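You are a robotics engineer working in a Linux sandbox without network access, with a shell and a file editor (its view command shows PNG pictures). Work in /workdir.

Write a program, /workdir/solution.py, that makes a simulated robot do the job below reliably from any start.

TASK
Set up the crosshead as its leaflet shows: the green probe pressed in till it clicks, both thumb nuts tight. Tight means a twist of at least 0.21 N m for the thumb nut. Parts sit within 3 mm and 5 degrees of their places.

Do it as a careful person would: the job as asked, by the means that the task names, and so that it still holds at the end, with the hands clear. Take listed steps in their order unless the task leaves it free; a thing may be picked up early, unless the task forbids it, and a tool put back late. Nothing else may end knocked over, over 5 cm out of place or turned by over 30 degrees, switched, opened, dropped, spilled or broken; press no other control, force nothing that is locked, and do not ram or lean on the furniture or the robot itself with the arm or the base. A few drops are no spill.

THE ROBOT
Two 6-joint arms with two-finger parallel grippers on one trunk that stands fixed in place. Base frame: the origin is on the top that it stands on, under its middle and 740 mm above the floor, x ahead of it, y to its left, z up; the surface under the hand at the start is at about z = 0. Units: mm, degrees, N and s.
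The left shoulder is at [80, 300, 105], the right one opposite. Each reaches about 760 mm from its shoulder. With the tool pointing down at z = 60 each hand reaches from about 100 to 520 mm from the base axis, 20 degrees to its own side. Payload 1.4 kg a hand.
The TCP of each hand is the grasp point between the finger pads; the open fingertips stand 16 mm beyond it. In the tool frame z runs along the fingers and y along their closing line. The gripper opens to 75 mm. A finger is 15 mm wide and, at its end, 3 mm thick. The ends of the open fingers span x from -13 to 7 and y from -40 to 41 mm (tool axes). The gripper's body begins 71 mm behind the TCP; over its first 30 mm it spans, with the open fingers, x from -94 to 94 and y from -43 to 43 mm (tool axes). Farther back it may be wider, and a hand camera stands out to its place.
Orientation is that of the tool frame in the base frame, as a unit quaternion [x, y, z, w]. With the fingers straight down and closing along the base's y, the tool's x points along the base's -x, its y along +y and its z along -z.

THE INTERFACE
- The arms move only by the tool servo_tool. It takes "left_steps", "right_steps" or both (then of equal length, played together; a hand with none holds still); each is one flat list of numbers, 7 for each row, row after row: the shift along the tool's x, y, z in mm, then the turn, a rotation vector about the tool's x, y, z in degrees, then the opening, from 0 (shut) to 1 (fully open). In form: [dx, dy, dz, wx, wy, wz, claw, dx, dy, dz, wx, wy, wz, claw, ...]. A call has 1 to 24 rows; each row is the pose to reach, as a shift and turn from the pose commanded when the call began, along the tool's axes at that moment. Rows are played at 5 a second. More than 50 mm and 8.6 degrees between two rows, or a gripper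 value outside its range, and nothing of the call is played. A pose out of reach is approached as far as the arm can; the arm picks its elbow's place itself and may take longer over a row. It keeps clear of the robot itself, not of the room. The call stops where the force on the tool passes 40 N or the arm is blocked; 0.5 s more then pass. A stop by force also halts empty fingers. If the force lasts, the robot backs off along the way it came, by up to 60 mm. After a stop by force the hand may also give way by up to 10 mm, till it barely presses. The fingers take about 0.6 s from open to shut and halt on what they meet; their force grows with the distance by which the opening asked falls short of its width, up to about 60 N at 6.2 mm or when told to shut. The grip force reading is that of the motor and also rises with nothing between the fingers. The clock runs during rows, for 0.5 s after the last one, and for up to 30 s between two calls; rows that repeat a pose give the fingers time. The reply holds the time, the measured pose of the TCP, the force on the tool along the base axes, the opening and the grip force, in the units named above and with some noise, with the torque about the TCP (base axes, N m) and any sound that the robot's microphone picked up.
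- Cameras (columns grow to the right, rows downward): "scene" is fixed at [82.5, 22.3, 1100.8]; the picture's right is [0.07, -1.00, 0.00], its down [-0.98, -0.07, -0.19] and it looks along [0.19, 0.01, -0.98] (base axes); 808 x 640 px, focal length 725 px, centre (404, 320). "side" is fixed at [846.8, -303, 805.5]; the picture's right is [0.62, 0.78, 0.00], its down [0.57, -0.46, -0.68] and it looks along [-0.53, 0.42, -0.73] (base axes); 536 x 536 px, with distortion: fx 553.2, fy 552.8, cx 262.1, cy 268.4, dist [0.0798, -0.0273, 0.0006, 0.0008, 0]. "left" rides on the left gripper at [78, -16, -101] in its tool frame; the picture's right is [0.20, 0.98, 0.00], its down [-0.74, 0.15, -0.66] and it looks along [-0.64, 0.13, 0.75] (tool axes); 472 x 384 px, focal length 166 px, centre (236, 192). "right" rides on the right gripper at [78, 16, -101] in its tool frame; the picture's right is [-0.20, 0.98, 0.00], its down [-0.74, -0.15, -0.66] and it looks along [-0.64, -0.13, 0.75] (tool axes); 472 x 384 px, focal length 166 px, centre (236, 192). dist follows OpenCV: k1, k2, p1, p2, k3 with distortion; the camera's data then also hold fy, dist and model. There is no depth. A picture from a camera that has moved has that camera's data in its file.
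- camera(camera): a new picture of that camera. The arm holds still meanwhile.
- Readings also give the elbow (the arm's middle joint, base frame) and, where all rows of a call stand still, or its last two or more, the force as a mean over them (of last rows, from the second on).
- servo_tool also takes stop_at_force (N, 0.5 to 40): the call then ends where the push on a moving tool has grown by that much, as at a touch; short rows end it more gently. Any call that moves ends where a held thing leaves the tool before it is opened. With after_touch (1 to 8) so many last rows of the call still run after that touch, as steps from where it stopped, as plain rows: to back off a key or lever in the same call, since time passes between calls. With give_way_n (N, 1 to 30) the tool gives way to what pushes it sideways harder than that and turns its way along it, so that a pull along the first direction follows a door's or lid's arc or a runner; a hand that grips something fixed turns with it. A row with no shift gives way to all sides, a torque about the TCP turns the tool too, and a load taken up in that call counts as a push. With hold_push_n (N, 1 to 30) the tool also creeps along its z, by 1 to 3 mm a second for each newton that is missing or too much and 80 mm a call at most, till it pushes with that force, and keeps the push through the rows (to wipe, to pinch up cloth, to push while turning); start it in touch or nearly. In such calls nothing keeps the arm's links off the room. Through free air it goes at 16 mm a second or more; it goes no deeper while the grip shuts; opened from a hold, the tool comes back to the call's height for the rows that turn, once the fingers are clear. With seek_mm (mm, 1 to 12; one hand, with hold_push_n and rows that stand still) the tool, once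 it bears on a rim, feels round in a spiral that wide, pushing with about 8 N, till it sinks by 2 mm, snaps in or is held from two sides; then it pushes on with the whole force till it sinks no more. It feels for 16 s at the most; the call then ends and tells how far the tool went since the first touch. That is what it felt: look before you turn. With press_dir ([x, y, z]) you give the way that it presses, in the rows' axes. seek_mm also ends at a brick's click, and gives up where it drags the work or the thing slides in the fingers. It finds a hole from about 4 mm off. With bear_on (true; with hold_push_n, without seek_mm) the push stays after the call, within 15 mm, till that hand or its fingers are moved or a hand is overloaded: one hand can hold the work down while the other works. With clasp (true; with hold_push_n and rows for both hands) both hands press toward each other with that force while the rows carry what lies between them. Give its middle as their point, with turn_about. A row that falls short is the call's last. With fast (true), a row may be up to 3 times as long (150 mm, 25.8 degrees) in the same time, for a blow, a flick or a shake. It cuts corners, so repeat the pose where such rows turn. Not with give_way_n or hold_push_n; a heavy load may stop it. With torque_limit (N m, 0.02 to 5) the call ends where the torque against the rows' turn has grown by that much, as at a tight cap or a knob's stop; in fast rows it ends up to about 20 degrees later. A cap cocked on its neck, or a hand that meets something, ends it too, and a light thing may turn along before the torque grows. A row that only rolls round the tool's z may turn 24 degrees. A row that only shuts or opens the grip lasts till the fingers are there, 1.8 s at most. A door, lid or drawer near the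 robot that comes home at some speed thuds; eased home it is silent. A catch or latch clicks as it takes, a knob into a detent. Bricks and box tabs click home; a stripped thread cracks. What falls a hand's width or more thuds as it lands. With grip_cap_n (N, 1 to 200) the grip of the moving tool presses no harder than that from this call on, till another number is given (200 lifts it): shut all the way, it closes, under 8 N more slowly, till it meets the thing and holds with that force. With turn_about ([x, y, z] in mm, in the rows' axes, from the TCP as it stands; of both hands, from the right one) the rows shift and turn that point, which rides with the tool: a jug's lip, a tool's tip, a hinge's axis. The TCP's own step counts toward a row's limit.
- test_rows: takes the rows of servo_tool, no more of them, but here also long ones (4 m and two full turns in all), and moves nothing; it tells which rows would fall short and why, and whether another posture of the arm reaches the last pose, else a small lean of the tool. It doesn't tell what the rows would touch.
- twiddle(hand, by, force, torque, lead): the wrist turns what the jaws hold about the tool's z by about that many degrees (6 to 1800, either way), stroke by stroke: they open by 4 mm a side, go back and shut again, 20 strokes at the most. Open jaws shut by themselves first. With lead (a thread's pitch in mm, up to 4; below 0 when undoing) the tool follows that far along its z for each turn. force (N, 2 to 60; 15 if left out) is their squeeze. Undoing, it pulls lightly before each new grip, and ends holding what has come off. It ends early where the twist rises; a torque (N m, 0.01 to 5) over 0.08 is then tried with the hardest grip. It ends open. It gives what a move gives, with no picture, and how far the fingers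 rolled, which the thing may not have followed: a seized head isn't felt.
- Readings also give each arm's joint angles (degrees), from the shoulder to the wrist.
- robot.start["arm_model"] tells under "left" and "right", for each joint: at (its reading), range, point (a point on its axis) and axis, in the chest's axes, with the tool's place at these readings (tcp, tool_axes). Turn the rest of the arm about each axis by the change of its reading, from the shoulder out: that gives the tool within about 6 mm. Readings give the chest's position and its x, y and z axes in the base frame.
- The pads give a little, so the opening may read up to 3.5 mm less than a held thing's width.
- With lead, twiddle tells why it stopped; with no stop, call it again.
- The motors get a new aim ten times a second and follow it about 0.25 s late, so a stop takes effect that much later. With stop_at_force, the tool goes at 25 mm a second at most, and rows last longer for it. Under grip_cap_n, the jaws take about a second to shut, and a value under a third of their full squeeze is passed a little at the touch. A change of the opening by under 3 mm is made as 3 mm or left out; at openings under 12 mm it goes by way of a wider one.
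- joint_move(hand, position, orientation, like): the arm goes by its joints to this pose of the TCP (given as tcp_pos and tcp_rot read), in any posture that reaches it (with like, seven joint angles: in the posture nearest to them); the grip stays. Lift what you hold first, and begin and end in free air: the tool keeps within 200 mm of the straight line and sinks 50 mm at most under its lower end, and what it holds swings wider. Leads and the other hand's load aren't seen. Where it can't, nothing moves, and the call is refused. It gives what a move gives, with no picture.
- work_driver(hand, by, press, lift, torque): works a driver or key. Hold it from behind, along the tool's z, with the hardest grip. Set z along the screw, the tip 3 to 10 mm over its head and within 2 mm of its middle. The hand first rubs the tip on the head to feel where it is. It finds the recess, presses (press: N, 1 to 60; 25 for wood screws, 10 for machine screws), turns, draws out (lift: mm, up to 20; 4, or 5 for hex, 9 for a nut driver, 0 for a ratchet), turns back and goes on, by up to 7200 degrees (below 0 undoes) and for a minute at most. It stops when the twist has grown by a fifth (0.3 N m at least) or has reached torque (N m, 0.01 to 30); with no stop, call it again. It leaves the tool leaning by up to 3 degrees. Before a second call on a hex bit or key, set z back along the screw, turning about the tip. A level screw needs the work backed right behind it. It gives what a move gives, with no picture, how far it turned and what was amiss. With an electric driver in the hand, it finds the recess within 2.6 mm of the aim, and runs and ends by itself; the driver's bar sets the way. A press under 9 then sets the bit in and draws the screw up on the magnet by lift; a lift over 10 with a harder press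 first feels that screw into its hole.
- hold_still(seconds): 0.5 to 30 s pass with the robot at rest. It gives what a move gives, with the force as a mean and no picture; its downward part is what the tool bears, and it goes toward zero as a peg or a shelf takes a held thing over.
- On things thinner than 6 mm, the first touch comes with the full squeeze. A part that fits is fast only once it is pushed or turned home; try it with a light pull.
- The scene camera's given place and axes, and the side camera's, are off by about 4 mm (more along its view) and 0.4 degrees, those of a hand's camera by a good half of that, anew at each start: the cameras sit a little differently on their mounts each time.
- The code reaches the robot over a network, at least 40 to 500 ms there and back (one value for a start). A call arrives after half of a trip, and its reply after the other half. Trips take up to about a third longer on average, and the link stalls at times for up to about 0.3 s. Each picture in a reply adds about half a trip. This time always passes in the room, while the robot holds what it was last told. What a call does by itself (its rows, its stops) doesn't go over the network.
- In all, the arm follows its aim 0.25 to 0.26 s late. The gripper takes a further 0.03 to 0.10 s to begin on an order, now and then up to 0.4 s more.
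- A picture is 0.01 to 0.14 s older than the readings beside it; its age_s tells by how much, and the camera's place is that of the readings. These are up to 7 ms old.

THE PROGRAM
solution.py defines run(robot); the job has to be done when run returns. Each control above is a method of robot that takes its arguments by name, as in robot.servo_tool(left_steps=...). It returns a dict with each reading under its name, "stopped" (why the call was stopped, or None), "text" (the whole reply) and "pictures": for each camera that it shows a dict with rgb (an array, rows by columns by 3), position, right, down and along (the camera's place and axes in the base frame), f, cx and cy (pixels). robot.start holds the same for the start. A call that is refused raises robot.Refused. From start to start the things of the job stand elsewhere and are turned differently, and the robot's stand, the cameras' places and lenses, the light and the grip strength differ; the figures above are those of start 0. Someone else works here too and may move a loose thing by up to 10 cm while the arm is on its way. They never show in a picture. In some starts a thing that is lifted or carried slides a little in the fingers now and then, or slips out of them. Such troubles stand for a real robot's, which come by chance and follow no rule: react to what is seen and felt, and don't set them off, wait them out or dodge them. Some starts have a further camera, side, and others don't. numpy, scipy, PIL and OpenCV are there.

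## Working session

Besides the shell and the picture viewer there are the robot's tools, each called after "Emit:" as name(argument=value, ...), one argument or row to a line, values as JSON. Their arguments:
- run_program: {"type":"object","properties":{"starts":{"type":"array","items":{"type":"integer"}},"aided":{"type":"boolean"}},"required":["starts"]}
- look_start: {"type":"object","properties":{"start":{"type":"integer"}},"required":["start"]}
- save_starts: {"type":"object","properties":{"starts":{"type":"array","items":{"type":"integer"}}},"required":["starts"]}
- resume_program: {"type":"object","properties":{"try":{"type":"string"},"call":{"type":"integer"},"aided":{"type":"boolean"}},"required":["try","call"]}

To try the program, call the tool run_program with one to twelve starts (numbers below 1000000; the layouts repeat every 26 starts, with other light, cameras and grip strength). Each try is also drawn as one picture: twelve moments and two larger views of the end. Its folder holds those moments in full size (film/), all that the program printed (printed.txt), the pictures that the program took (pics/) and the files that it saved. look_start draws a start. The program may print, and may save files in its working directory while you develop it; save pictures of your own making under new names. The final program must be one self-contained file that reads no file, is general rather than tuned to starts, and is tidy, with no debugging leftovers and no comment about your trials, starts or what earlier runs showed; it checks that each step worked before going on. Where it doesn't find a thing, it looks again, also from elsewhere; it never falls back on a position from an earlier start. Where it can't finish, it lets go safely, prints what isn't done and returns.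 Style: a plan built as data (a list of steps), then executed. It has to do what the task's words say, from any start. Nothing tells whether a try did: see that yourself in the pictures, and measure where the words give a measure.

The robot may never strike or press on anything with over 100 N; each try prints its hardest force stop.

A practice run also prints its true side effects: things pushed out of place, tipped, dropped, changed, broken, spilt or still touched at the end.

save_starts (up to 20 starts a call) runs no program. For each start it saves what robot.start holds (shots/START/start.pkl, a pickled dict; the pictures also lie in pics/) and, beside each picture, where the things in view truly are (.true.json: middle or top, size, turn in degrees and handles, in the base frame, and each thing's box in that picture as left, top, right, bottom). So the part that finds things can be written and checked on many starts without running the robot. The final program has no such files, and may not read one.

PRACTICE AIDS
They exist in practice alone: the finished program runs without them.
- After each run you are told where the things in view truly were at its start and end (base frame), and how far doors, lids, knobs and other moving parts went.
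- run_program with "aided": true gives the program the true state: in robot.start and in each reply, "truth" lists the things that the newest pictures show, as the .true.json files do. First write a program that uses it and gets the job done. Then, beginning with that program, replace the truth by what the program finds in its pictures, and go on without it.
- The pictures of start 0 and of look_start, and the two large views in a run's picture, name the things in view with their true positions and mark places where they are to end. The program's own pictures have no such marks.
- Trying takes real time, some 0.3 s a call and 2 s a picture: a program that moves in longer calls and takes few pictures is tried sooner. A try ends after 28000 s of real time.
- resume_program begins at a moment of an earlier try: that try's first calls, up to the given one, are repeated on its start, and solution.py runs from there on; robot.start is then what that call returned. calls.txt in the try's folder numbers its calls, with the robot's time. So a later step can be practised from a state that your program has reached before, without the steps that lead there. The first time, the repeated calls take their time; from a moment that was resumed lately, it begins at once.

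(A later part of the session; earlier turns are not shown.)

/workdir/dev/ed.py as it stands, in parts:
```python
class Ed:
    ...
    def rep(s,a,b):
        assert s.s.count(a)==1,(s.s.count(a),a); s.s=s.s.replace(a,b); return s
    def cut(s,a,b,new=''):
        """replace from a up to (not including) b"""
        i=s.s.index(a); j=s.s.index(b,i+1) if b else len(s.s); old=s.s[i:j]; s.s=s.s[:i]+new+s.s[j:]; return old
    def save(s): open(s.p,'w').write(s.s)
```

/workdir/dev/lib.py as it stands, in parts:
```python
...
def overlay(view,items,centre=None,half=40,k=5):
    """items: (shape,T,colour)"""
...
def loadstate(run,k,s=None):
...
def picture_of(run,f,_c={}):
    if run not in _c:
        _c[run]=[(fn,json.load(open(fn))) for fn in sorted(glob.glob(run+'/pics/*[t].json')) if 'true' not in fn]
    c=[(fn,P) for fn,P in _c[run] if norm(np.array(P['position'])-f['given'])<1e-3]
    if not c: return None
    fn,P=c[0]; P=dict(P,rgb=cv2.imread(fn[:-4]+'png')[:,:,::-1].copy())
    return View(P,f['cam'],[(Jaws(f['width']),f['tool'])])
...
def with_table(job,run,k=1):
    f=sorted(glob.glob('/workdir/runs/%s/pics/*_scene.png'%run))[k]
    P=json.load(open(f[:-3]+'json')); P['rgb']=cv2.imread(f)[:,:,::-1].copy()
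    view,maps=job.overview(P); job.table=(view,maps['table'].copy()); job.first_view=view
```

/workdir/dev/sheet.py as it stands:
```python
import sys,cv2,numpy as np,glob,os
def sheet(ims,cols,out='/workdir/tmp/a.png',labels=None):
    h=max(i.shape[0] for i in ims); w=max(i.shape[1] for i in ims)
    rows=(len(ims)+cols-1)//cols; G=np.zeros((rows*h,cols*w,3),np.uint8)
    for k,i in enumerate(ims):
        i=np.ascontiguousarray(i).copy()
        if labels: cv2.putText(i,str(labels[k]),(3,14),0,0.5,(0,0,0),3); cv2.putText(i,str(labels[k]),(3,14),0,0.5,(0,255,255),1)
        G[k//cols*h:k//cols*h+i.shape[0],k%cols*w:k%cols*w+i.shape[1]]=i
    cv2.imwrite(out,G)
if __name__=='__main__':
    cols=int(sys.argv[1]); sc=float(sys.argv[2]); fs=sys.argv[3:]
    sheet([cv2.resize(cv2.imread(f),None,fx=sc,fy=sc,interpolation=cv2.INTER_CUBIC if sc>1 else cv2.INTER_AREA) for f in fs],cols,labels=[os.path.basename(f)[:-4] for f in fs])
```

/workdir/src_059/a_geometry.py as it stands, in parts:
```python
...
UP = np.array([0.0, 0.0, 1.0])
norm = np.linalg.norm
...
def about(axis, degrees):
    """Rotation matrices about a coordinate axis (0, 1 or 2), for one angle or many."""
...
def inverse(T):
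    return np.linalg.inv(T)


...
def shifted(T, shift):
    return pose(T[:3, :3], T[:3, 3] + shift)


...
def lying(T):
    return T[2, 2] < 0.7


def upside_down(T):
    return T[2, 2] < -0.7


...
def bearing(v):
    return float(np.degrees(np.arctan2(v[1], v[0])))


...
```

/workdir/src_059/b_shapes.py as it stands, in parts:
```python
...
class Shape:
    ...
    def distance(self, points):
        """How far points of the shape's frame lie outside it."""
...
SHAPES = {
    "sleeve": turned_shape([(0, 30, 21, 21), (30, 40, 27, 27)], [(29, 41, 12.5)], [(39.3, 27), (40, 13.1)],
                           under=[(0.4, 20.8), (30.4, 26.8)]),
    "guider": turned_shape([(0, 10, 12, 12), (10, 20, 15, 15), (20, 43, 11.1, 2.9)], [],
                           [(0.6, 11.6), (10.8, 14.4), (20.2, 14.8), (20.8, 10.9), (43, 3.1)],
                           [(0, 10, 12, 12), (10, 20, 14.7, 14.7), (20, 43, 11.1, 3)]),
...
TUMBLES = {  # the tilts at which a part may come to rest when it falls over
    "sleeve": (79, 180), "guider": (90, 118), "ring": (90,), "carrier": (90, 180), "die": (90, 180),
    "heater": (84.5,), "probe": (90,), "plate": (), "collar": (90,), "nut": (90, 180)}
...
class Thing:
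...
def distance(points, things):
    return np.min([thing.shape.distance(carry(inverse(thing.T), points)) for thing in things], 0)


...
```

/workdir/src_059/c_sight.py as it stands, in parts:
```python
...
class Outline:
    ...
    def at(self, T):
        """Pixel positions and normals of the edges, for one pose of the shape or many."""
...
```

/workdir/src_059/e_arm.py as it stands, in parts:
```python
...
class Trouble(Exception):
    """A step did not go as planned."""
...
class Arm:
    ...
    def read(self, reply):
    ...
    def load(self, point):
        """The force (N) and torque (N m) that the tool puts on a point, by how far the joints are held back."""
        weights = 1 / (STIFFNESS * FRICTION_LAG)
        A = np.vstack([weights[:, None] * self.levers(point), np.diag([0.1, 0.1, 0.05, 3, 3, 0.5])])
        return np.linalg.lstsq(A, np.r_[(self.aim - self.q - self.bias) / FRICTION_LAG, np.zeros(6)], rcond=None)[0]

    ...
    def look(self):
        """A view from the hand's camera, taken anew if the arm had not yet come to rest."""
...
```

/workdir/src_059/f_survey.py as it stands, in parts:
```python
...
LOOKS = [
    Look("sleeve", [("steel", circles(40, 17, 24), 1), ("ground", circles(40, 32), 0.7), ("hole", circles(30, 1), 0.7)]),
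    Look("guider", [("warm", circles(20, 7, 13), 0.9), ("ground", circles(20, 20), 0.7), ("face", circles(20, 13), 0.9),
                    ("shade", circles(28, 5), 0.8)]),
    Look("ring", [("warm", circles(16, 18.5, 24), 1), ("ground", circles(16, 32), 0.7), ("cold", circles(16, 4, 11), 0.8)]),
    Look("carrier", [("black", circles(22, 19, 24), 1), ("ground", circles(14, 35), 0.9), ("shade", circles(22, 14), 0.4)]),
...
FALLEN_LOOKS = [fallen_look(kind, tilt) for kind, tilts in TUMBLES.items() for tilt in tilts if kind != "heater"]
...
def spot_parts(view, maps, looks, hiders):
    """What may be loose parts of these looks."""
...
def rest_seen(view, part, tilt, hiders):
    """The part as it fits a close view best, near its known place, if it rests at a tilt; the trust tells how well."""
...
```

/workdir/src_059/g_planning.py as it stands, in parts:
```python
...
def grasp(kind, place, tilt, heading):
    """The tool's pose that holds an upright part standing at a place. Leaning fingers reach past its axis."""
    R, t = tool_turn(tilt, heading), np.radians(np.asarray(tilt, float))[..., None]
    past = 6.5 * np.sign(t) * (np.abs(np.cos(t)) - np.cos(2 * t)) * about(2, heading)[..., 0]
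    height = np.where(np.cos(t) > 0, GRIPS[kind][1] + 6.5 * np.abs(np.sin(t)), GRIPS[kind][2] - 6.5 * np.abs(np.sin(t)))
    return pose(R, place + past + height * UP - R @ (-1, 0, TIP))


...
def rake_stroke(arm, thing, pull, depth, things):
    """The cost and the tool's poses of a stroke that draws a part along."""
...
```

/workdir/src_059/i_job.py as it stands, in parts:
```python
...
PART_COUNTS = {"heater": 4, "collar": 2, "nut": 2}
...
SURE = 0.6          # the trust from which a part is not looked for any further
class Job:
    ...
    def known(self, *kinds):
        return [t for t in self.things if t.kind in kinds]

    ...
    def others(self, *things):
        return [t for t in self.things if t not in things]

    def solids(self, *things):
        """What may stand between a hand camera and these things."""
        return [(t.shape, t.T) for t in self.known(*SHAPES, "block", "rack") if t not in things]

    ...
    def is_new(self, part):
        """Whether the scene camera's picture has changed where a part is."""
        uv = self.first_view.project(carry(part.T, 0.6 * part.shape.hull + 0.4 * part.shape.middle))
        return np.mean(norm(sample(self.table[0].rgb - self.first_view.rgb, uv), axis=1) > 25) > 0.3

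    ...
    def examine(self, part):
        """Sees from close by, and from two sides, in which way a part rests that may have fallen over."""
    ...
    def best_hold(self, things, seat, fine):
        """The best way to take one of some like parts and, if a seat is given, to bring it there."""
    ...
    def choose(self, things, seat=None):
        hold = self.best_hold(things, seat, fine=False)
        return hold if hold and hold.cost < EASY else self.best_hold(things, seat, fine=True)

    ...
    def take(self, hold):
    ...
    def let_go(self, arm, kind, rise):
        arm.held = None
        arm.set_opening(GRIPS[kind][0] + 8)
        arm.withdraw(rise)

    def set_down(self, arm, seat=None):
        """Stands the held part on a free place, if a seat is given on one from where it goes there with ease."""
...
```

View /workdir/tmp/a.png

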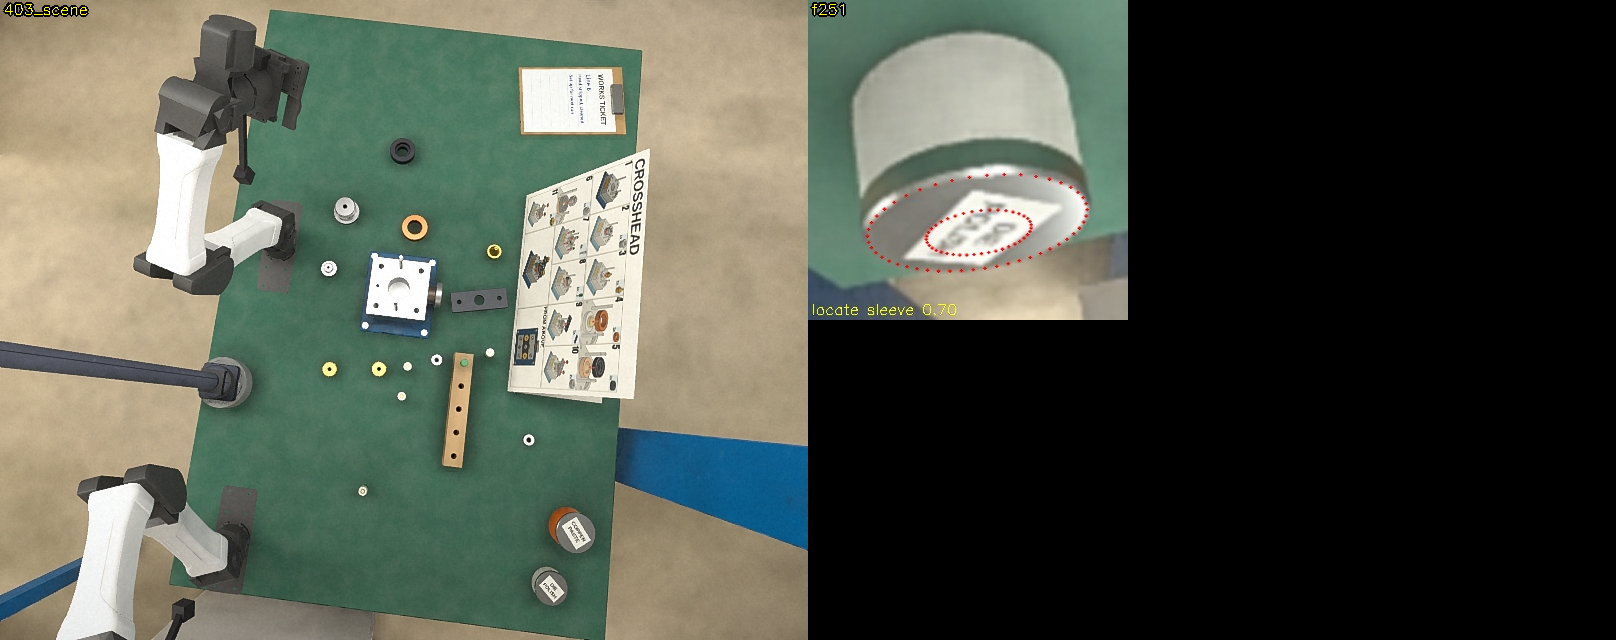

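```bash
cd /workdir; grep -n "hold \|TROUBLE\|set down\|examined\|rake\|option" runs/060_start229/log.txt | cut -c1-170 | sed -n 1,75p; grep "found" runs/060_start229/log.txt | grep -o "^[0-9]* t[0-9]* \|('ring'[^)]*)" | paste -sd' ' | cut -c1-2500
```

```text
53:32 t73 hold sleeve right 5.14 tilt 10 [-0.69  0.   32.96] 0 90 bank -0.00
85:64 t128 hold guider right 5.19 tilt 15 [-0.32  0.   13.42] 40 90 bank -0.00
111:89 t163 option right [1. 0. 0.] 5 inf 52.22
112:89 t163 option right [0.91 0.42 0.  ] 5 inf 53.05
113:89 t163 option right [ 0.91 -0.42  0.  ] 5 inf 47.18
114:89 t163 option right [0.64 0.77 0.  ] 5 inf 37.38
115:89 t163 option right [ 0.64 -0.77  0.  ] 5 inf 39.35
116:89 t163 option right [1. 0. 0.] 2.50 inf 87.31
117:89 t163 option right [0.91 0.42 0.  ] 2.50 inf 57.19
118:89 t163 option right [ 0.91 -0.42  0.  ] 2.50 inf 90.00
119:89 t163 option right [0.64 0.77 0.  ] 2.50 inf 41.71
120:89 t163 option right [ 0.64 -0.77  0.  ] 2.50 inf 64.24
121:89 t163 option right [1. 0. 0.] 1 inf 87.76
122:89 t163 option right [0.91 0.42 0.  ] 1 inf 61.75
123:89 t163 option right [ 0.91 -0.42  0.  ] 1 inf 90.00
124:89 t163 option right [0.64 0.77 0.  ] 1 inf 46.93
125:89 t163 option right [ 0.64 -0.77  0.  ] 1 inf 39.66
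126:89 t163 TROUBLE the ring is out of reach
130:95 t209 option right [1. 0. 0.] 5 inf 52.22
131:95 t209 option right [0.91 0.42 0.  ] 5 inf 53.05
132:95 t209 option right [ 0.91 -0.42  0.  ] 5 inf 47.18
133:95 t209 option right [0.64 0.77 0.  ] 5 inf 37.38
134:95 t209 option right [ 0.64 -0.77  0.  ] 5 inf 39.35
135:95 t209 option right [1. 0. 0.] 2.50 inf 87.31
136:95 t209 option right [0.91 0.42 0.  ] 2.50 inf 57.19
137:95 t209 option right [ 0.91 -0.42  0.  ] 2.50 inf 90.00
138:95 t209 option right [0.64 0.77 0.  ] 2.50 inf 41.71
139:95 t209 option right [ 0.64 -0.77  0.  ] 2.50 inf 64.24
140:95 t209 option right [1. 0. 0.] 1 inf 87.76
141:95 t209 option right [0.91 0.42 0.  ] 1 inf 61.75
142:95 t209 option right [ 0.91 -0.42  0.  ] 1 inf 90.00
143:95 t209 option right [0.64 0.77 0.  ] 1 inf 46.93
144:95 t209 option right [ 0.64 -0.77  0.  ] 1 inf 39.66
145:95 t209 TROUBLE the ring is out of reach
183:135 t354 examined ring (0.16, [-111.0, -604.0, 0.0], 0) (0.51, [-73.0, -620.0, 27.0], 164)
185:137 t358 examined ring (0.18, [-90.0, -618.0, 0.0], 0) (0.51, [-90.0, -617.0, 27.0], -53)
186:137 t358 hold ring right 13.24 tilt 65 [6.5  0.   7.98] -196 70 bank 0.00
190:139 t363 TROUBLE the ring is not where it was seen
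230:183 t490 examined ring (0.08, [465.0, -310.0, 0.0], 0) (0.43, [471.0, -297.0, 27.0], 19)
231:183 t490 option left [0.5  0.87 0.  ] 5 inf 17.25
232:183 t490 option left [0.09 1.   0.  ] 5 inf 20.72
233:183 t490 option left [0.82 0.57 0.  ] 5 inf 42.01
234:183 t490 option left [-0.34  0.94  0.  ] 5 inf 28.27
235:183 t490 option left [0.98 0.17 0.  ] 5 inf 21.06
236:183 t490 option right [0.5  0.87 0.  ] 5 inf 35.73
237:183 t490 option right [0.09 1.   0.  ] 5 inf 31.28
238:183 t490 option right [0.82 0.57 0.  ] 5 inf 48.85
239:183 t490 option right [-0.34  0.94  0.  ] 5 inf 32.11
240:183 t490 option right [0.98 0.17 0.  ] 5 inf 53.90
241:183 t490 option left [0.5  0.87 0.  ] 2.50 inf 11.96
242:183 t490 option left [0.09 1.   0.  ] 2.50 inf 17.73
243:183 t490 option left [0.82 0.57 0.  ] 2.50 inf 10.37
244:183 t490 option left [-0.34  0.94  0.  ] 2.50 inf 28.33
245:183 t490 option left [0.98 0.17 0.  ] 2.50 inf 90.00
246:183 t490 option right [0.5  0.87 0.  ] 2.50 inf 40.00
247:183 t490 option right [0.09 1.   0.  ] 2.50 inf 35.33
248:183 t490 option right [0.82 0.57 0.  ] 2.50 inf 53.16
249:183 t490 option right [-0.34  0.94  0.  ] 2.50 inf 36.21
250:183 t490 option right [0.98 0.17 0.  ] 2.50 inf 80.56
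251:183 t490 option left [0.5  0.87 0.  ] 1 inf 24.77
252:183 t490 option left [0.09 1.   0.  ] 1 inf 13.89
253:183 t490 option left [0.82 0.57 0.  ] 1 inf 35.73
254:183 t490 option left [-0.34  0.94  0.  ] 1 inf 47.04
255:183 t490 option left [0.98 0.17 0.  ] 1 inf 90.00
256:183 t490 option right [0.5  0.87 0.  ] 1 inf 45.20
257:183 t490 option right [0.09 1.   0.  ] 1 inf 40.38
258:183 t490 option right [0.82 0.57 0.  ] 1 inf 58.02
259:183 t490 option right [-0.34  0.94  0.  ] 1 inf 41.30
260:183 t490 option right [0.98 0.17 0.  ] 1 inf 82.12
261:183 t490 TROUBLE the ring is out of reach
301:227 t641 examined ring (0.16, [-119.0, -611.0, 0.0], 0) (0.53, [-98.0, -628.0, 27.0], -15)
303:229 t646 examined ring (0.18, [-97.0, -623.0, 0.0], 0) (0.54, [-91.0, -637.0, 27.0], 127)
304:229 t646 hold ring right 13.07 tilt 65 [6.5  0.   7.98] -233 70 bank 0.00
312:233 t655 TROUBLE the ring is not where it was seen
353:279 t786 examined ring (0.2, [-70.0, -615.0, 0.0], 0) (0.6, [-111.0, -615.0, 27.0], -49)
4 t11  ('ring', 1.04, [529.0, -337.0]) 95 t209  ('ring', 0.62, [529.0, -337.0]) 96 t209  ('ring', 0.37, [468.0, -289.0]) 99 t249  ('ring', 0.37, [468.0, -289.0]) 100 t249  ('ring', 0.37, [468.0, -289.0]) 103 t266  ('ring', 0.37, [468.0, -289.0]) 106 t279  ('ring', 0.37, [468.0, -289.0]) 108 t284  ('ring', 0.37, [468.0, -289.0]) 110 t289  ('ring', 0.37, [468.0, -289.0]) 112 t294  ('ring', 0.37, [468.0, -289.0]) 117 t309  ('ring', 0.37, [468.0, -289.0]) 119 t314  ('ring', 0.37, [468.0, -289.0]) 121 t319  ('ring', 0.37, [468.0, -289.0]) 123 t325  ('ring', 0.37, [468.0, -289.0]) 125 t329  ('ring', 0.37, [468.0, -289.0]) 127 t334  ('ring', 0.37, [468.0, -289.0]) 129 t340  ('ring', 0.37, [468.0, -289.0]) 131 t345  ('ring', 0.37, [468.0, -289.0]) 133 t350  ('ring', 0.43, [-79.0, -606.0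]) 144 t377  ('ring', 0.36, [468.0, -289.0]) 147 t386  ('ring', 0.36, [468.0, -289.0]) 148 t386  ('ring', 0.36, [468.0, -289.0]) 151 t403  ('ring', 0.36, [468.0, -289.0]) 154 t415  ('ring', 0.36, [468.0, -289.0]) 156 t419  ('ring', 0.36, [468.0, -289.0]) 158 t425  ('ring', 0.36, [468.0, -289.0]) 160 t429  ('ring', 0.36, [468.0, -289.0]) 165 t444  ('ring', 0.36, [468.0, -289.0]) 167 t449  ('ring', 0.36, [468.0, -289.0]) 169 t454  ('ring', 0.36, [468.0, -289.0]) 171 t460  ('ring', 0.36, [468.0, -289.0]) 173 t465  ('ring', 0.36, [468.0, -289.0]) 175 t469  ('ring', 0.36, [468.0, -289.0]) 177 t474  ('ring', 0.36, [468.0, -289.0]) 179 t479  ('ring', 0.36, [468.0, -289.0]) 181 t484  ('ring', 0.36, [468.0, -289.0]) 188 t530  191 t540  192 t540  195 t557  198 t569  ('ring', 0.25, [-100.0, -312.0]) 200 t574  ('ring', 0.25, [-100.0, -312.0]) 202 t579  ('ring', 0.25, [-100.0, -312.0]) 204 t583  ('ring', 0.25, [-100.0, -312.0]) 209 t599  ('ring', 0.25, [-100.0, -312.0]) 211 t603  ('ring', 0.25, [-100.0, -312.0]) 213 t608  ('ring', 0.25, [-100.0, -312.0]) 215 t614  ('ring', 0.25, [-100.0, -312.0]) 217 t618  ('ring', 0.25, [-100.0, -312.0]) 219 t623  ('ring', 0.25, [-100.0, -312.0]) 221 t628  ('ring', 0.25, [-100.0, -312.0]) 223 t632  ('ring', 0.25, [-100.0, -312.0]) 225 t637  ('ring', 0.41, [-99.0, -601.0]) 238 t670  241 t680  242 t680  245 t697  ('ring', 0.26, [469.0, -507.0]) 248 t709  ('ring', 0.26, [469.0, -507.0]) 250 t714  ('ring', 0.26, [469.0, -507.0]) 252 t720  ('ring', 0.26, [469.0, -507.0]) 254 t724  ('ring', 0.26, [469.0, -507.0]) 259 t739  ('ring', 0.26, [469.0, -507.0]) 261 t744  ('ring', 0.26, [469.0, -507.0]) 263 t749  ('ring', 0.26, [469.0, -507.0]) 265 t755  ('ring', 0.26, [469.
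```

```bash
cd /workdir; grep -n "hold \|TROUBLE\|set down\|examined\|rake \|dragged" runs/060_start229/log.txt | cut -c1-170 | sed -n 12,45p; n=$(grep -n " rake " runs/060_start229/log.txt | head -1 | cut -d: -f1); sed -n "$((n-22)),$((n+14))p" runs/060_start229/log.txt | cut -c1-200;  f=$(ls runs/060_start229/pics/*scene.png | sed -n 2p); python - <<E
import cv2
im=cv2.imread("$f"); cv2.imwrite('/workdir/tmp/a.png',cv2.resize(im[300:640,200:700],None,fx=2,fy=2,interpolation=cv2.INTER_CUBIC))
E
```

```text
303:229 t646 examined ring (0.18, [-97.0, -623.0, 0.0], 0) (0.54, [-91.0, -637.0, 27.0], 127)
304:229 t646 hold ring right 13.07 tilt 65 [6.5  0.   7.98] -233 70 bank 0.00
312:233 t655 TROUBLE the ring is not where it was seen
353:279 t786 examined ring (0.2, [-70.0, -615.0, 0.0], 0) (0.6, [-111.0, -615.0, 27.0], -49)
355:281 t790 examined ring (0.23, [-75.0, -630.0, 0.0], 0) (0.54, [-85.0, -623.0, 27.0], 169)
356:281 t790 hold ring right 10.95 tilt 110 [7.54 0.   6.95] -49 bank 0.00
364:285 t799 TROUBLE the ring is not where it was seen
404:329 t924 examined ring (0.19, [-69.0, -617.0, 0.0], 0) (0.64, [-105.0, -635.0, 27.0], 131)
406:331 t928 examined ring (0.24, [-72.0, -634.0, 0.0], 0) (0.53, [-113.0, -624.0, 27.0], -12)
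407:331 t928 hold ring right 13.32 tilt 65 [6.5  0.   7.98] -229 70 bank 0.00
411:333 t935 TROUBLE the ring is not where it was seen
450:375 t1056 TROUBLE no ring is in sight
459:380 t1068 rake right 29.97 -60.00 -85.00 [ 0.55  0.15 -0.82] [-0.13  0.99  0.1 ]
465:387 t1117 dragged [ 0.63  0.25 -7.2 ]
466:388 t1120 dragged [-0.79  8.85 -7.01]
467:389 t1124 dragged [-0.15 13.73 -4.56]
474:397 t1150 examined ring (0.75, [531.0, -346.0, 0.0], 0) (0.36, [525.0, -320.0, 27.0], -86)
476:399 t1154 examined ring (0.74, [530.0, -346.0, 0.0], 0) (0.35, [536.0, -344.0, 27.0], -163)
477:399 t1154 hold ring right 11.17 tilt 15 [-0.32  0.    4.42] 20 80 bank 0.00
502:424 t1191 hold carrier right 5.72 tilt 30 [ 1.51  0.   10.75] 60 70 bank -0.00
536:454 t1235 hold die right 3.24 tilt 15 [-0.32  0.   11.92] 70 60 bank -0.00
561:478 t1270 hold heater right 5.58 tilt 5 [-0.92  0.   40.48] 0 20 bank 0.00
588:504 t1307 hold heater right 7.12 tilt 5 [-0.92  0.   40.48] -40 -20 bank -0.00
616:530 t1345 hold heater right 5.20 tilt 35 [ 2.28  0.   43.15] -10 -10 bank -0.00
641:556 t1383 hold heater right 4.46 tilt 35 [ 2.28  0.   43.15] 10 10 bank -0.00
668:582 t1422 hold probe right 4.47 tilt 20 [ 0.19  0.   36.88] 0 0 bank -0.00
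705:620 t1479 hold plate right 17.71 tilt -10 [-1.28  0.    3.3 ] -52 -90 bank -0.00
710:624 t1488 TROUBLE the plate is not where it was seen
714:629 t1503 hold plate left 7.33 tilt 45 [3.89 0.   5.89] -60 -90 bank -0.00
743:659 t1550 hold collar right 3.31 tilt 20 [0.19 0.   3.88] 70 30 bank -0.00
768:686 t1594 hold collar right 4.74 tilt 10 [-0.69  0.    2.96] -270 20 bank 0.00
803:716 t1631 hold nut right 3.11 tilt 20 [0.19 0.   7.38] -20 30 bank 0.00
881:832 t1824 hold nut right 3.13 tilt 20 [0.19 0.   7.38] -30 20 bank 0.00
363 t1027 found 12 of 13 ('heater', 1.15, [364.0, -302.0]) ('heater', 1.14, [524.0, -275.0]) ('heater', 1.14, [515.0, -417.0]) ('heater', 1.12, [372.0, -587.0]) ('carrier', 1.12, [321.0, 191.0]) ('pro
364 t1032 swept right [47.3  22.63 69.8  69.38 90.39  0.37] [ 0.31  0.2  -0.21  0.06 -0.01  0.08] [-0.79 -1.02 -0.94] False
365 t1032 found 12 of 13 ('heater', 1.15, [364.0, -302.0]) ('heater', 1.14, [524.0, -275.0]) ('heater', 1.14, [515.0, -417.0]) ('heater', 1.12, [372.0, -587.0]) ('carrier', 1.12, [321.0, 191.0]) ('pro
366 t1036 swept right [78.63 21.23 71.07 68.97 89.67 -0.2 ] [ 0.14  0.17 -0.42 -0.02 -0.05 -0.1 ] [-1.38 -0.86 -0.27] False
367 t1036 found 12 of 13 ('heater', 1.15, [364.0, -302.0]) ('heater', 1.14, [524.0, -275.0]) ('heater', 1.14, [515.0, -417.0]) ('heater', 1.12, [372.0, -587.0]) ('carrier', 1.12, [321.0, 191.0]) ('pro
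368 t1041 swept right [ 38.38 -11.72 106.65  76.8   90.63  -0.25] [ 0.56 -0.18  0.18  0.32  0.36  0.5 ] [ 3.64 -0.99  1.03] False
369 t1041 found 12 of 13 ('heater', 1.15, [364.0, -302.0]) ('heater', 1.14, [524.0, -275.0]) ('heater', 1.14, [515.0, -417.0]) ('heater', 1.12, [372.0, -587.0]) ('carrier', 1.12, [321.0, 191.0]) ('pro
370 t1046 swept right [  1.81 -11.94 107.19  76.97  92.07   2.81] [ 0.04 -0.28  0.02  0.25  0.08  0.28] [ 0.14  0.22 -0.58] False
371 t1046 found 12 of 13 ('heater', 1.15, [364.0, -302.0]) ('heater', 1.14, [524.0, -275.0]) ('heater', 1.14, [515.0, -417.0]) ('heater', 1.12, [372.0, -587.0]) ('carrier', 1.12, [321.0, 191.0]) ('pro
372 t1051 swept right [-36.47 -13.57 108.1   77.27  92.79   4.58] [ 0.02 -0.3  -0.07  0.26  0.09  0.17] [ 0.01  0.33 -0.69] False
373 t1051 found 12 of 13 ('heater', 1.15, [364.0, -302.0]) ('heater', 1.14, [524.0, -275.0]) ('heater', 1.14, [515.0, -417.0]) ('heater', 1.12, [372.0, -587.0]) ('carrier', 1.12, [321.0, 191.0]) ('pro
374 t1056 swept right [-76.16 -15.78 108.99  77.91  93.15   4.89] [-0.05 -0.43  0.1   0.12 -0.09  0.13] [-0.12 -0.04  0.07] False
375 t1056 found 12 of 13 ('heater', 1.15, [364.0, -302.0]) ('heater', 1.14, [524.0, -275.0]) ('heater', 1.14, [515.0, -417.0]) ('heater', 1.12, [372.0, -587.0]) ('carrier', 1.12, [321.0, 191.0]) ('pro
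375 t1056 TROUBLE no ring is in sight
378 t1063 swept right [-75.08 -35.25  88.37  80.57  89.99  -0.2 ] [ 0.36 -0.06 -0.58  0.2  -0.39 -0.14] [-0.22 -0.58 -0.2 ] False
379 t1068 swept left [-74.63 -34.95  87.92  80.92  90.52  -0.31] [-0.27 -0.17 -0.08  0.4  -0.16 -0.21] [-0.51  0.61  0.45] False
380 t1068 found 13 of 13 ('heater', 1.14, [524.0, -275.0]) ('heater', 1.14, [364.0, -302.0]) ('heater', 1.13, [515.0, -417.0]) ('heater', 1.12, [372.0, -587.0]) ('carrier', 1.12, [321.0, 191.0]) ('pro
380 t1068 option right [ 0.5  -0.87  0.  ] 5 inf 31.74
380 t1068 option right [ 0.82 -0.57  0.  ] 5 inf 45.88
380 t1068 option right [ 0.09 -1.    0.  ] 5 12.62 65.31
380 t1068 option right [ 0.98 -0.17  0.  ] 5 inf 49.54
380 t1068 option right [-0.34 -0.94  0.  ] 5 10.31 54.13
380 t1068 rake right 29.97 -60.00 -85.00 [ 0.55  0.15 -0.82] [-0.13  0.99  0.1 ]
381 t1104 swept left [ -0.07 -15.26  57.29 -29.97  89.96   0.09] [ 0.35  0.51 -0.8  -0.05 -0.11 -0.21] [-0.85  0.03 -0.47] False
382 t1109 swept right [ 6.26 24.44 80.17 42.31 85.61  3.17] [ 0.47 -0.01  0.08 -0.25  0.02  0.36] [ 0.97 -0.1   0.69] False
383 t1109 #47 locate ring agree 0.76 n 119
383 t1109 sighted ring [ 530.79 -333.36   -2.14] [ 529.   -332.2    -0.05] 0.71
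384 t1111 swept right [-2.45 26.7  94.57 26.47 80.99 -4.28] [-0.08  0.37  0.33 -0.33 -0.14  0.04] [-0.12  0.69  2.28] False
387 t1117 dragged [ 0.63  0.25 -7.2 ]
388 t1120 dragged [-0.79  8.85 -7.01]
389 t1124 dragged [-0.15 13.73 -4.56]
391 t1127 swept right [-6.42 27.98 91.05 30.11 75.5  -6.98] [ 0.03 -0.43 -0.58  0.56  0.22  0.07] [-0.95 -0.36 -1.83] False
392 t1132 swept right [-75.02 -35.09  88.    80.85  90.82   0.97] [ 0.   -0.37 -0.38  0.54 -0.25 -0.54] [-1.55 -0.6   0.55] False
393 t1137 swept left [-74.97 -34.57  87.42  81.26  89.89  -0.01] [-0.11 -0.42  0.3   0.1   0.01 -0.23] [0.56 0.6  1.34] False
394 t1137 found 13 of 13 ('heater', 1.14, [524.0, -275.0]) ('heater', 1.14, [364.0, -302.0]) ('heater', 1.13, [515.0, -417.0]) ('heater', 1.12, [372.0, -587.0]) ('carrier', 1.11, [321.0, 191.0]) ('pro
395 t1145 swept left [ -1.33 -15.23  57.41 -30.62  89.73   1.3 ] [ 1.63  0.38 -0.75  0.42  0.31 -1.52] [-1.88  2.14  0.03] False
396 t1150 swept right [-7.87 30.36 64.98 66.19 95.61 11.79] [ 0.09  0.38 -0.25  0.07  0.17  0.03] [0.57 2.39 3.54] False
```

View /workdir/tmp/a.png

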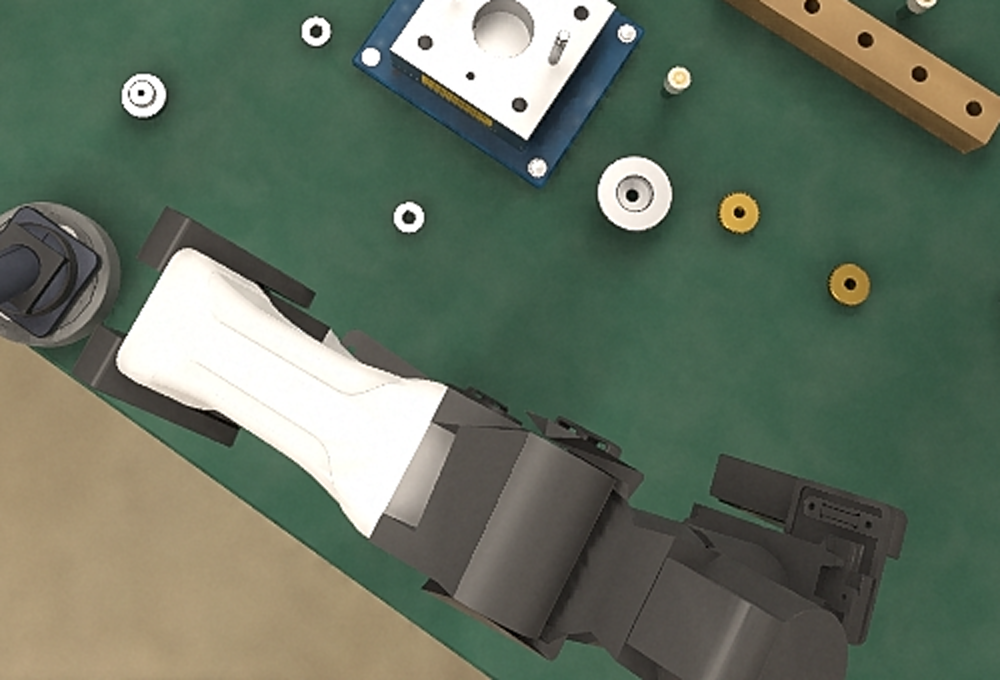

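```bash
cd /workdir; grep -n "def shifts" -A12 src/c_sight.py; grep -n "def search_shape" -A28 src/c_sight.py; grep -n "def dbg_fit" -A22 dev/*.py | head -50; cat dev/ed.py
```

```text
146:def shifts(T, span, step, yaws=(0,), plane=np.eye(4)):
147-    """Poses round T, shifted along the x and y axes of a plane."""
148-    offsets = np.arange(-span, span + 0.1, step)
149-    turns = pose(about(2, np.array(yaws, float)) @ T[:3, :3], T[:3, 3])
150-    return (pose(p=lattice(offsets, offsets, [0]) @ plane[:3, :3].T)[:, None] @ turns).reshape(-1, 4, 4)
151-
152-
153-def search_shape(view, shape, T, spread, guesses, blur=1.2, tries=3, **options):
154-    """Fits a shape from the best few of many guessed poses."""
155-    outline = Outline(view, shape, T, options.get("others", ()))
156-    if len(outline.points) < 12:
157-        return Fit(T, T, 0.0, 0, np.zeros((6, 6)))
158-    scores, middles = outline.scores(guesses, blur), view.project(guesses[:, :3, 3])
153:def search_shape(view, shape, T, spread, guesses, blur=1.2, tries=3, **options):
154-    """Fits a shape from the best few of many guessed poses."""
155-    outline = Outline(view, shape, T, options.get("others", ()))
156-    if len(outline.points) < 12:
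157-        return Fit(T, T, 0.0, 0, np.zeros((6, 6)))
158-    scores, middles = outline.scores(guesses, blur), view.project(guesses[:, :3, 3])
159-    fits = []
160-    for _ in range(tries):
161-        best = scores.argmax()
162-        fits.append(fit_shape(view, shape, T, spread, start=guesses[best], **options))
163-        scores[norm(middles - middles[best], axis=1) < 2.5 * blur] = -1
164-    return max(fits, key=lambda f: f.agreement * min(1, f.count / (0.7 * len(outline.points))))
dev/hooks.py:9:def dbg_fit(tag,view,shape,fit,others):
dev/hooks.py-10-    _N[1]+=1; dbg('#%d'%_N[1],tag,'agree %.2f n %d'%(fit.agreement,fit.count))
dev/hooks.py-11-    c=view.project(carry(fit.T,shape.middle+(UP*0 if shape is not BLOCK else UP*0))); d=norm(view.T[:3,3]-carry(fit.T,shape.middle)); half=float(np.clip(1.3*shape.reach*view.focal[0]/d,28,130)); k=160/half
dev/hooks.py-12-    M=np.array([[k,0,k*(half-c[0])],[0,k,k*(half-c[1])]],float)
dev/hooks.py-13-    im=cv2.warpAffine((255*(np.clip(view.rgb,0,255)/255)**.8).astype(np.uint8)[:,:,::-1].copy(),M,(320,320),flags=cv2.INTER_CUBIC)
dev/hooks.py-14-    o=Outline(view,shape,fit.T,others)
dev/hooks.py-15-    if len(o.points):
dev/hooks.py-16-        for p in o.at(fit.T)[0]@M[:,:2].T+M[:,2]: cv2.circle(im,tuple(np.round(p*4).astype(int)),4,(0,0,255),-1,cv2.LINE_AA,2)
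dev/hooks.py-17-    cv2.putText(im,'%s %.2f'%(tag,fit.agreement),(3,314),0,.5,(0,255,255),1); cv2.imwrite('f%03d.jpg'%_N[1],im,[cv2.IMWRITE_JPEG_QUALITY,92])
dev/hooks.py-18-    _FITS.append(dict(truth=_TR.get('now'),given=view.given,i=_N[1],call=_N[0],tag=tag,cam=view.T.copy(),T=fit.T.copy(),tool=view.hiders[0][1] if view.hiders else None,width=2*view.hiders[0][0].half if view.hiders else None,agree=fit.agreement))
dev/hooks.py-19-_TR={}
dev/hooks.py-20-_KEYS={'stopped','text','pictures','truth'}
dev/hooks.py-21-class _Robot:
dev/hooks.py-22-    def __init__(s,r): s._r=r; s.start=r.start; s.Refused=r.Refused
dev/hooks.py-23-    def __getattr__(s,n):
dev/hooks.py-24-        f=getattr(s._r,n)
dev/hooks.py-25-        def g(**k):
dev/hooks.py-26-            r=f(**k); _N[0]+=1; _N[2]=r.get('clock',_N[2])
dev/hooks.py-27-            if r.get('stopped'): dbg('STOPPED',r['stopped'])
dev/hooks.py-28-            for key in r:
dev/hooks.py-29-                if key not in _KEYS and key not in s.start and not any(w in key for w in ('mean force','joints allow','taken','stopped in','stops so far')) and n!='test_rows': dbg('KEY',n,key,str(r[key])[:200])
dev/hooks.py-30-            if 'truth' in r and r.get('pictures'):
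dev/hooks.py-31-                _TR['now']=r['truth']
--
dev/lib.py:5:def dbg_fit(*a): pass
dev/lib.py-6-import pickle, json, os, glob, time
dev/lib.py-7-from sheet import sheet
dev/lib.py-8-from x1 import truth, start, loadlog, loadpics
dev/lib.py-9-np.set_printoptions(precision=2,suppress=True,linewidth=200)
dev/lib.py-10-def overlay(view,items,centre=None,half=40,k=5):
dev/lib.py-11-    """items: (shape,T,colour)"""
dev/lib.py-12-    c=view.project(carry(items[0][1],UP*items[0][0].height/2)) if centre is None else centre
dev/lib.py-13-    M=np.array([[k,0,k*(half-c[0])],[0,k,k*(half-c[1])]],float)
dev/lib.py-14-    im=cv2.warpAffine((255*(np.clip(view.rgb,0,255)/255)**.75).astype(np.uint8)[:,:,::-1].copy(),M,(int(2*half*k),int(2*half*k)),flags=cv2.INTER_CUBIC)
dev/lib.py-15-    for sh,T,col in items:
dev/lib.py-16-        o=Outline(view,sh,T,[(a,b) for a,b,_ in items if b is not T])
dev/lib.py-17-        if len(o.points):
dev/lib.py-18-            for p in o.at(T)[0]@M[:,:2].T+M[:,2]: cv2.circle(im,tuple(np.round(p*4).astype(int)),5,col,-1,cv2.LINE_AA,2)
dev/lib.py-19-    return im
dev/lib.py-20-def loadstate(run,k,s=None):
dev/lib.py-21-    import re
dev/lib.py-22-    s=int(re.search(r'start(\d+)',run).group(1)) if s is None else s
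dev/lib.py-23-    import types
dev/lib.py-24-    class R: pass
dev/lib.py-25-    try: R.start=start(s)
dev/lib.py-26-    except Exception: R.start=None
dev/lib.py-27-    R.Refused=Exception
class Ed:
    def __init__(s,n):
        import glob; s.p=glob.glob('/workdir/src/%s*.py'%n)[0]; s.s=open(s.p).read()
    def rep(s,a,b):
        assert s.s.count(a)==1,(s.s.count(a),a); s.s=s.s.replace(a,b); return s
    def cut(s,a,b,new=''):
        """replace from a up to (not including) b"""
        i=s.s.index(a); j=s.s.index(b,i+1) if b else len(s.s); old=s.s[i:j]; s.s=s.s[:i]+new+s.s[j:]; return old
    def save(s): open(s.p,'w').write(s.s)
```

```bash
cd /workdir; cat > /tmp/e.py <<'E'
from ed import Ed
e=Ed('g_')
e.rep('''        tilts = np.r_[135:156:2.5, -135:-114:2.5]
        return grasp(kind, np.zeros(3), tilts, 0), np.minimum(np.abs(tilts - 148), np.abs(tilts + 124)) / 3
''','''        taper = 90 - TUMBLES[kind][0]
        tilts = np.r_[135 - taper:156 - taper:2.5, taper / 2 - 135:-114:2.5]
        return grasp(kind, np.zeros(3), tilts, 0), np.minimum(np.abs(tilts + taper - 148), np.abs(tilts + 124)) / 3
''')
e.rep('''    failures = sum(((poses[..., :3, :3] * T[:3, :3]).sum((-1, -2)) > 2.8) & (norm(poses[..., :3, 3] - T[:3, 3], axis=-1) < 70)
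                   for T in arm.failures)
    return np.where((failures > 1) & (poses[..., 2, 3] < 45), np.inf, costs + 6 * failures)
''','''    R, places = poses[..., :3, :3], poses[..., :3, 3]
    failures = sum(((R * T[:3, :3]).sum((-1, -2)) > 2.8) & (norm(places - T[:3, 3], axis=-1) < 70) for T in arm.failures)
    return np.where((failures > 1) & (places[..., 2] < 45), np.inf, costs + 6 * failures)
''')
e.save()
e=Ed('i_')
e.rep('''        self.seated, self.turned, self.drag = {}, {}, {}
''','''        self.origins, self.seated, self.turned, self.drag = {}, {}, {}, {}
''')
e.rep('''        parts = list(spot_parts(view, maps, [look for look in LOOKS if look.kind in kinds], self.solids()))
        fallen = [look for look in FALLEN_LOOKS if look.kind in kinds and look.kind in self.upset]
        for part in spot_parts(view, maps, fallen, self.solids()):
            part.trust *= 0.9 if self.is_new(part) else 0.4
            parts.append(part)
''','''        parts = list(spot_parts(view, maps, [look for look in LOOKS if look.kind in kinds], self.solids()))
        looks = [look for look in FALLEN_LOOKS if look.kind in kinds and look.kind in self.upset]
        fallen = list(spot_parts(view, maps, looks, self.solids()))
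        for part in fallen + [part for part in parts if self.has_strayed(part)]:
            part.trust *= 0.9 if self.is_new(part) else 0.4
''')
e.rep('''        return [part for part in parts if distance(part.place + 5 * UP, furniture) > 0
''','''        return [part for part in parts + fallen if distance(part.place + 5 * UP, furniture) > 0
''')
e.rep('''    def candidates(self, view, maps, kinds):
''','''    def has_strayed(self, part):
        """Whether a part, the only one of its kind, is away from where the hand first took it."""
        return part.kind not in PART_COUNTS and norm(part.place - self.origins.get(part.kind, part.place)) > 30

    def candidates(self, view, maps, kinds):
''')
e.rep('''        grip = inverse(arm.pose) @ thing.T @ stance
''','''        self.origins.setdefault(thing.kind, thing.place)
        grip = inverse(arm.pose) @ thing.T @ stance
''')
e.rep('''        places = places[norm(places - arm.chain.base, axis=1) < 690][:60]
''','''        places = places[norm(places - arm.chain.base, axis=1) < 690]
        places = places[::len(places) // 60 + 1] if upside_down(thing.T) else places[:60]
''')
e.rep('''        self.let_go(arm, thing.kind, rise)

    def way_out''','''        self.let_go(arm, thing.kind, rise)
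        if lying(thing.T):
            self.examine(thing)

    def way_out''')
e.cut('''    def way_out(self, thing):''','''        dbg("rake"''','''    def ways_out(self, thing):
        """The directions from a part that no hand can take to places where one could, the nearest first."""
        headings = list(range(0, 360, 30))
        for reach in (25, 50, 80):
            found, T = [], thing.T
            for heading in headings:
                thing.T = shifted(T, reach * about(2, heading)[:, 0])
                hold = distance(thing.place + 7 * UP, self.others(thing)) > 15 and self.best_hold([thing], None, fine=True)
                found += [(hold.cost, heading)] if hold else []
            thing.T = T
            for _, heading in sorted(found):
                headings.remove(heading)
                yield heading
        yield bearing(min((arm.chain.base - thing.place for arm in self.arms), key=norm))

    def best_stroke(self, thing):
        """The arm and the tool's poses that draw a part toward a better place; None if there are none."""
        for heading in self.ways_out(thing):
            options = []
            for depth in (5, 2.5, 1):
                for arm, slant in itertools.product(self.arms, (0, 25, -25, 50, -50)):
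                    cost, way = rake_stroke(arm, thing, about(2, heading + slant)[:, 0], depth, self.others(thing))
                    options.append((cost / np.cos(np.radians(slant)) ** 2, arm, way))
                cost, arm, way = min(options, key=lambda o: o[0])
                if cost < 70:
                    break
            if np.isfinite(cost):
                dbg("stroke", cost, heading)
                return arm, way
        return None

    def make_room(self, thing):
        """Sets aside the nearest neighbour of a part that no hand gets at."""
        near = [t for t in self.others(thing) if not t.fixed and t.kind != "probe" and norm(t.place - thing.place) < 130]
        for neighbour in sorted(near, key=lambda t: norm(t.place - thing.place)) if thing.trust > SURE else ():
            if neighbour.trust > SURE and (hold := self.choose([neighbour])):
                self.take(hold)
                return self.set_down(hold.arm)
        for arm in self.arms:
            arm.failures.clear()
        self.doubts.append(thing)
        raise Trouble(f"the {thing.kind} is out of reach")

    def rake(self, thing, arm, way):
        """Draws a part along, with the shut fingertips behind it."""
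''')
e.rep('''        dbg("rake", arm.side, cost, heading, bearing''','''        dbg("rake", arm.side, bearing''')
e.rep('''            else:
                self.rake(things[0])
''','''            elif stroke := self.best_stroke(things[0]):
                self.rake(things[0], *stroke)
            else:
                self.make_room(things[0])
''')
e.save()
E
cd dev; PYTHONPATH=.:$PYTHONPATH python /tmp/e.py; cd ..; cat > dev/t91.py <<'E'
exec(open('/workdir/dev/lib.py').read())
def dbg(*a): print(*a) if a[0]!='option' else None
job=loadstate('060_start229',7); with_table(job,'060_start229')
ring=job.known('ring')[0]; print(ring.place, ring.trust)
t=time.time(); s=job.best_stroke(ring); print(s and s[0].side, time.time()-t)
run='/workdir/runs/060_start225'
fits=pickle.load(open(run+'/fits.pkl','rb'))
f=[f for f in fits if f['i']==247][0]
view=picture_of(run,f)
part=Thing('sleeve',SHAPES['sleeve'],f['T'])
ims=[]
for tilt in (0,79,180):
    r=rest_seen(view,part,tilt,[]); print(tilt,r.trust,r.centre,bearing(r.T[:,2]))
    ims.append(overlay(view,[(r.shape,r.T,(0,0,255))],k=4))
cv2.imwrite('/workdir/tmp/a.png',np.hstack(ims))
E
time python dev/t91.py
```

```text
[ 528.53 -336.56   -0.  ] 1.0382121977142733
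stroke 93.08182883224848 30
right 67.337641954422
0 0.36361624350471294 [195.94 -26.29   0.  ] 0.0
79 0.7523999557878261 [200.25 -21.15   0.  ] -27.489160082020067
180 0.3879388886403 [202.77 -11.68   0.  ] 0.0
real	1m9.924s
user	1m32.413s
sys	0m5.024s
```

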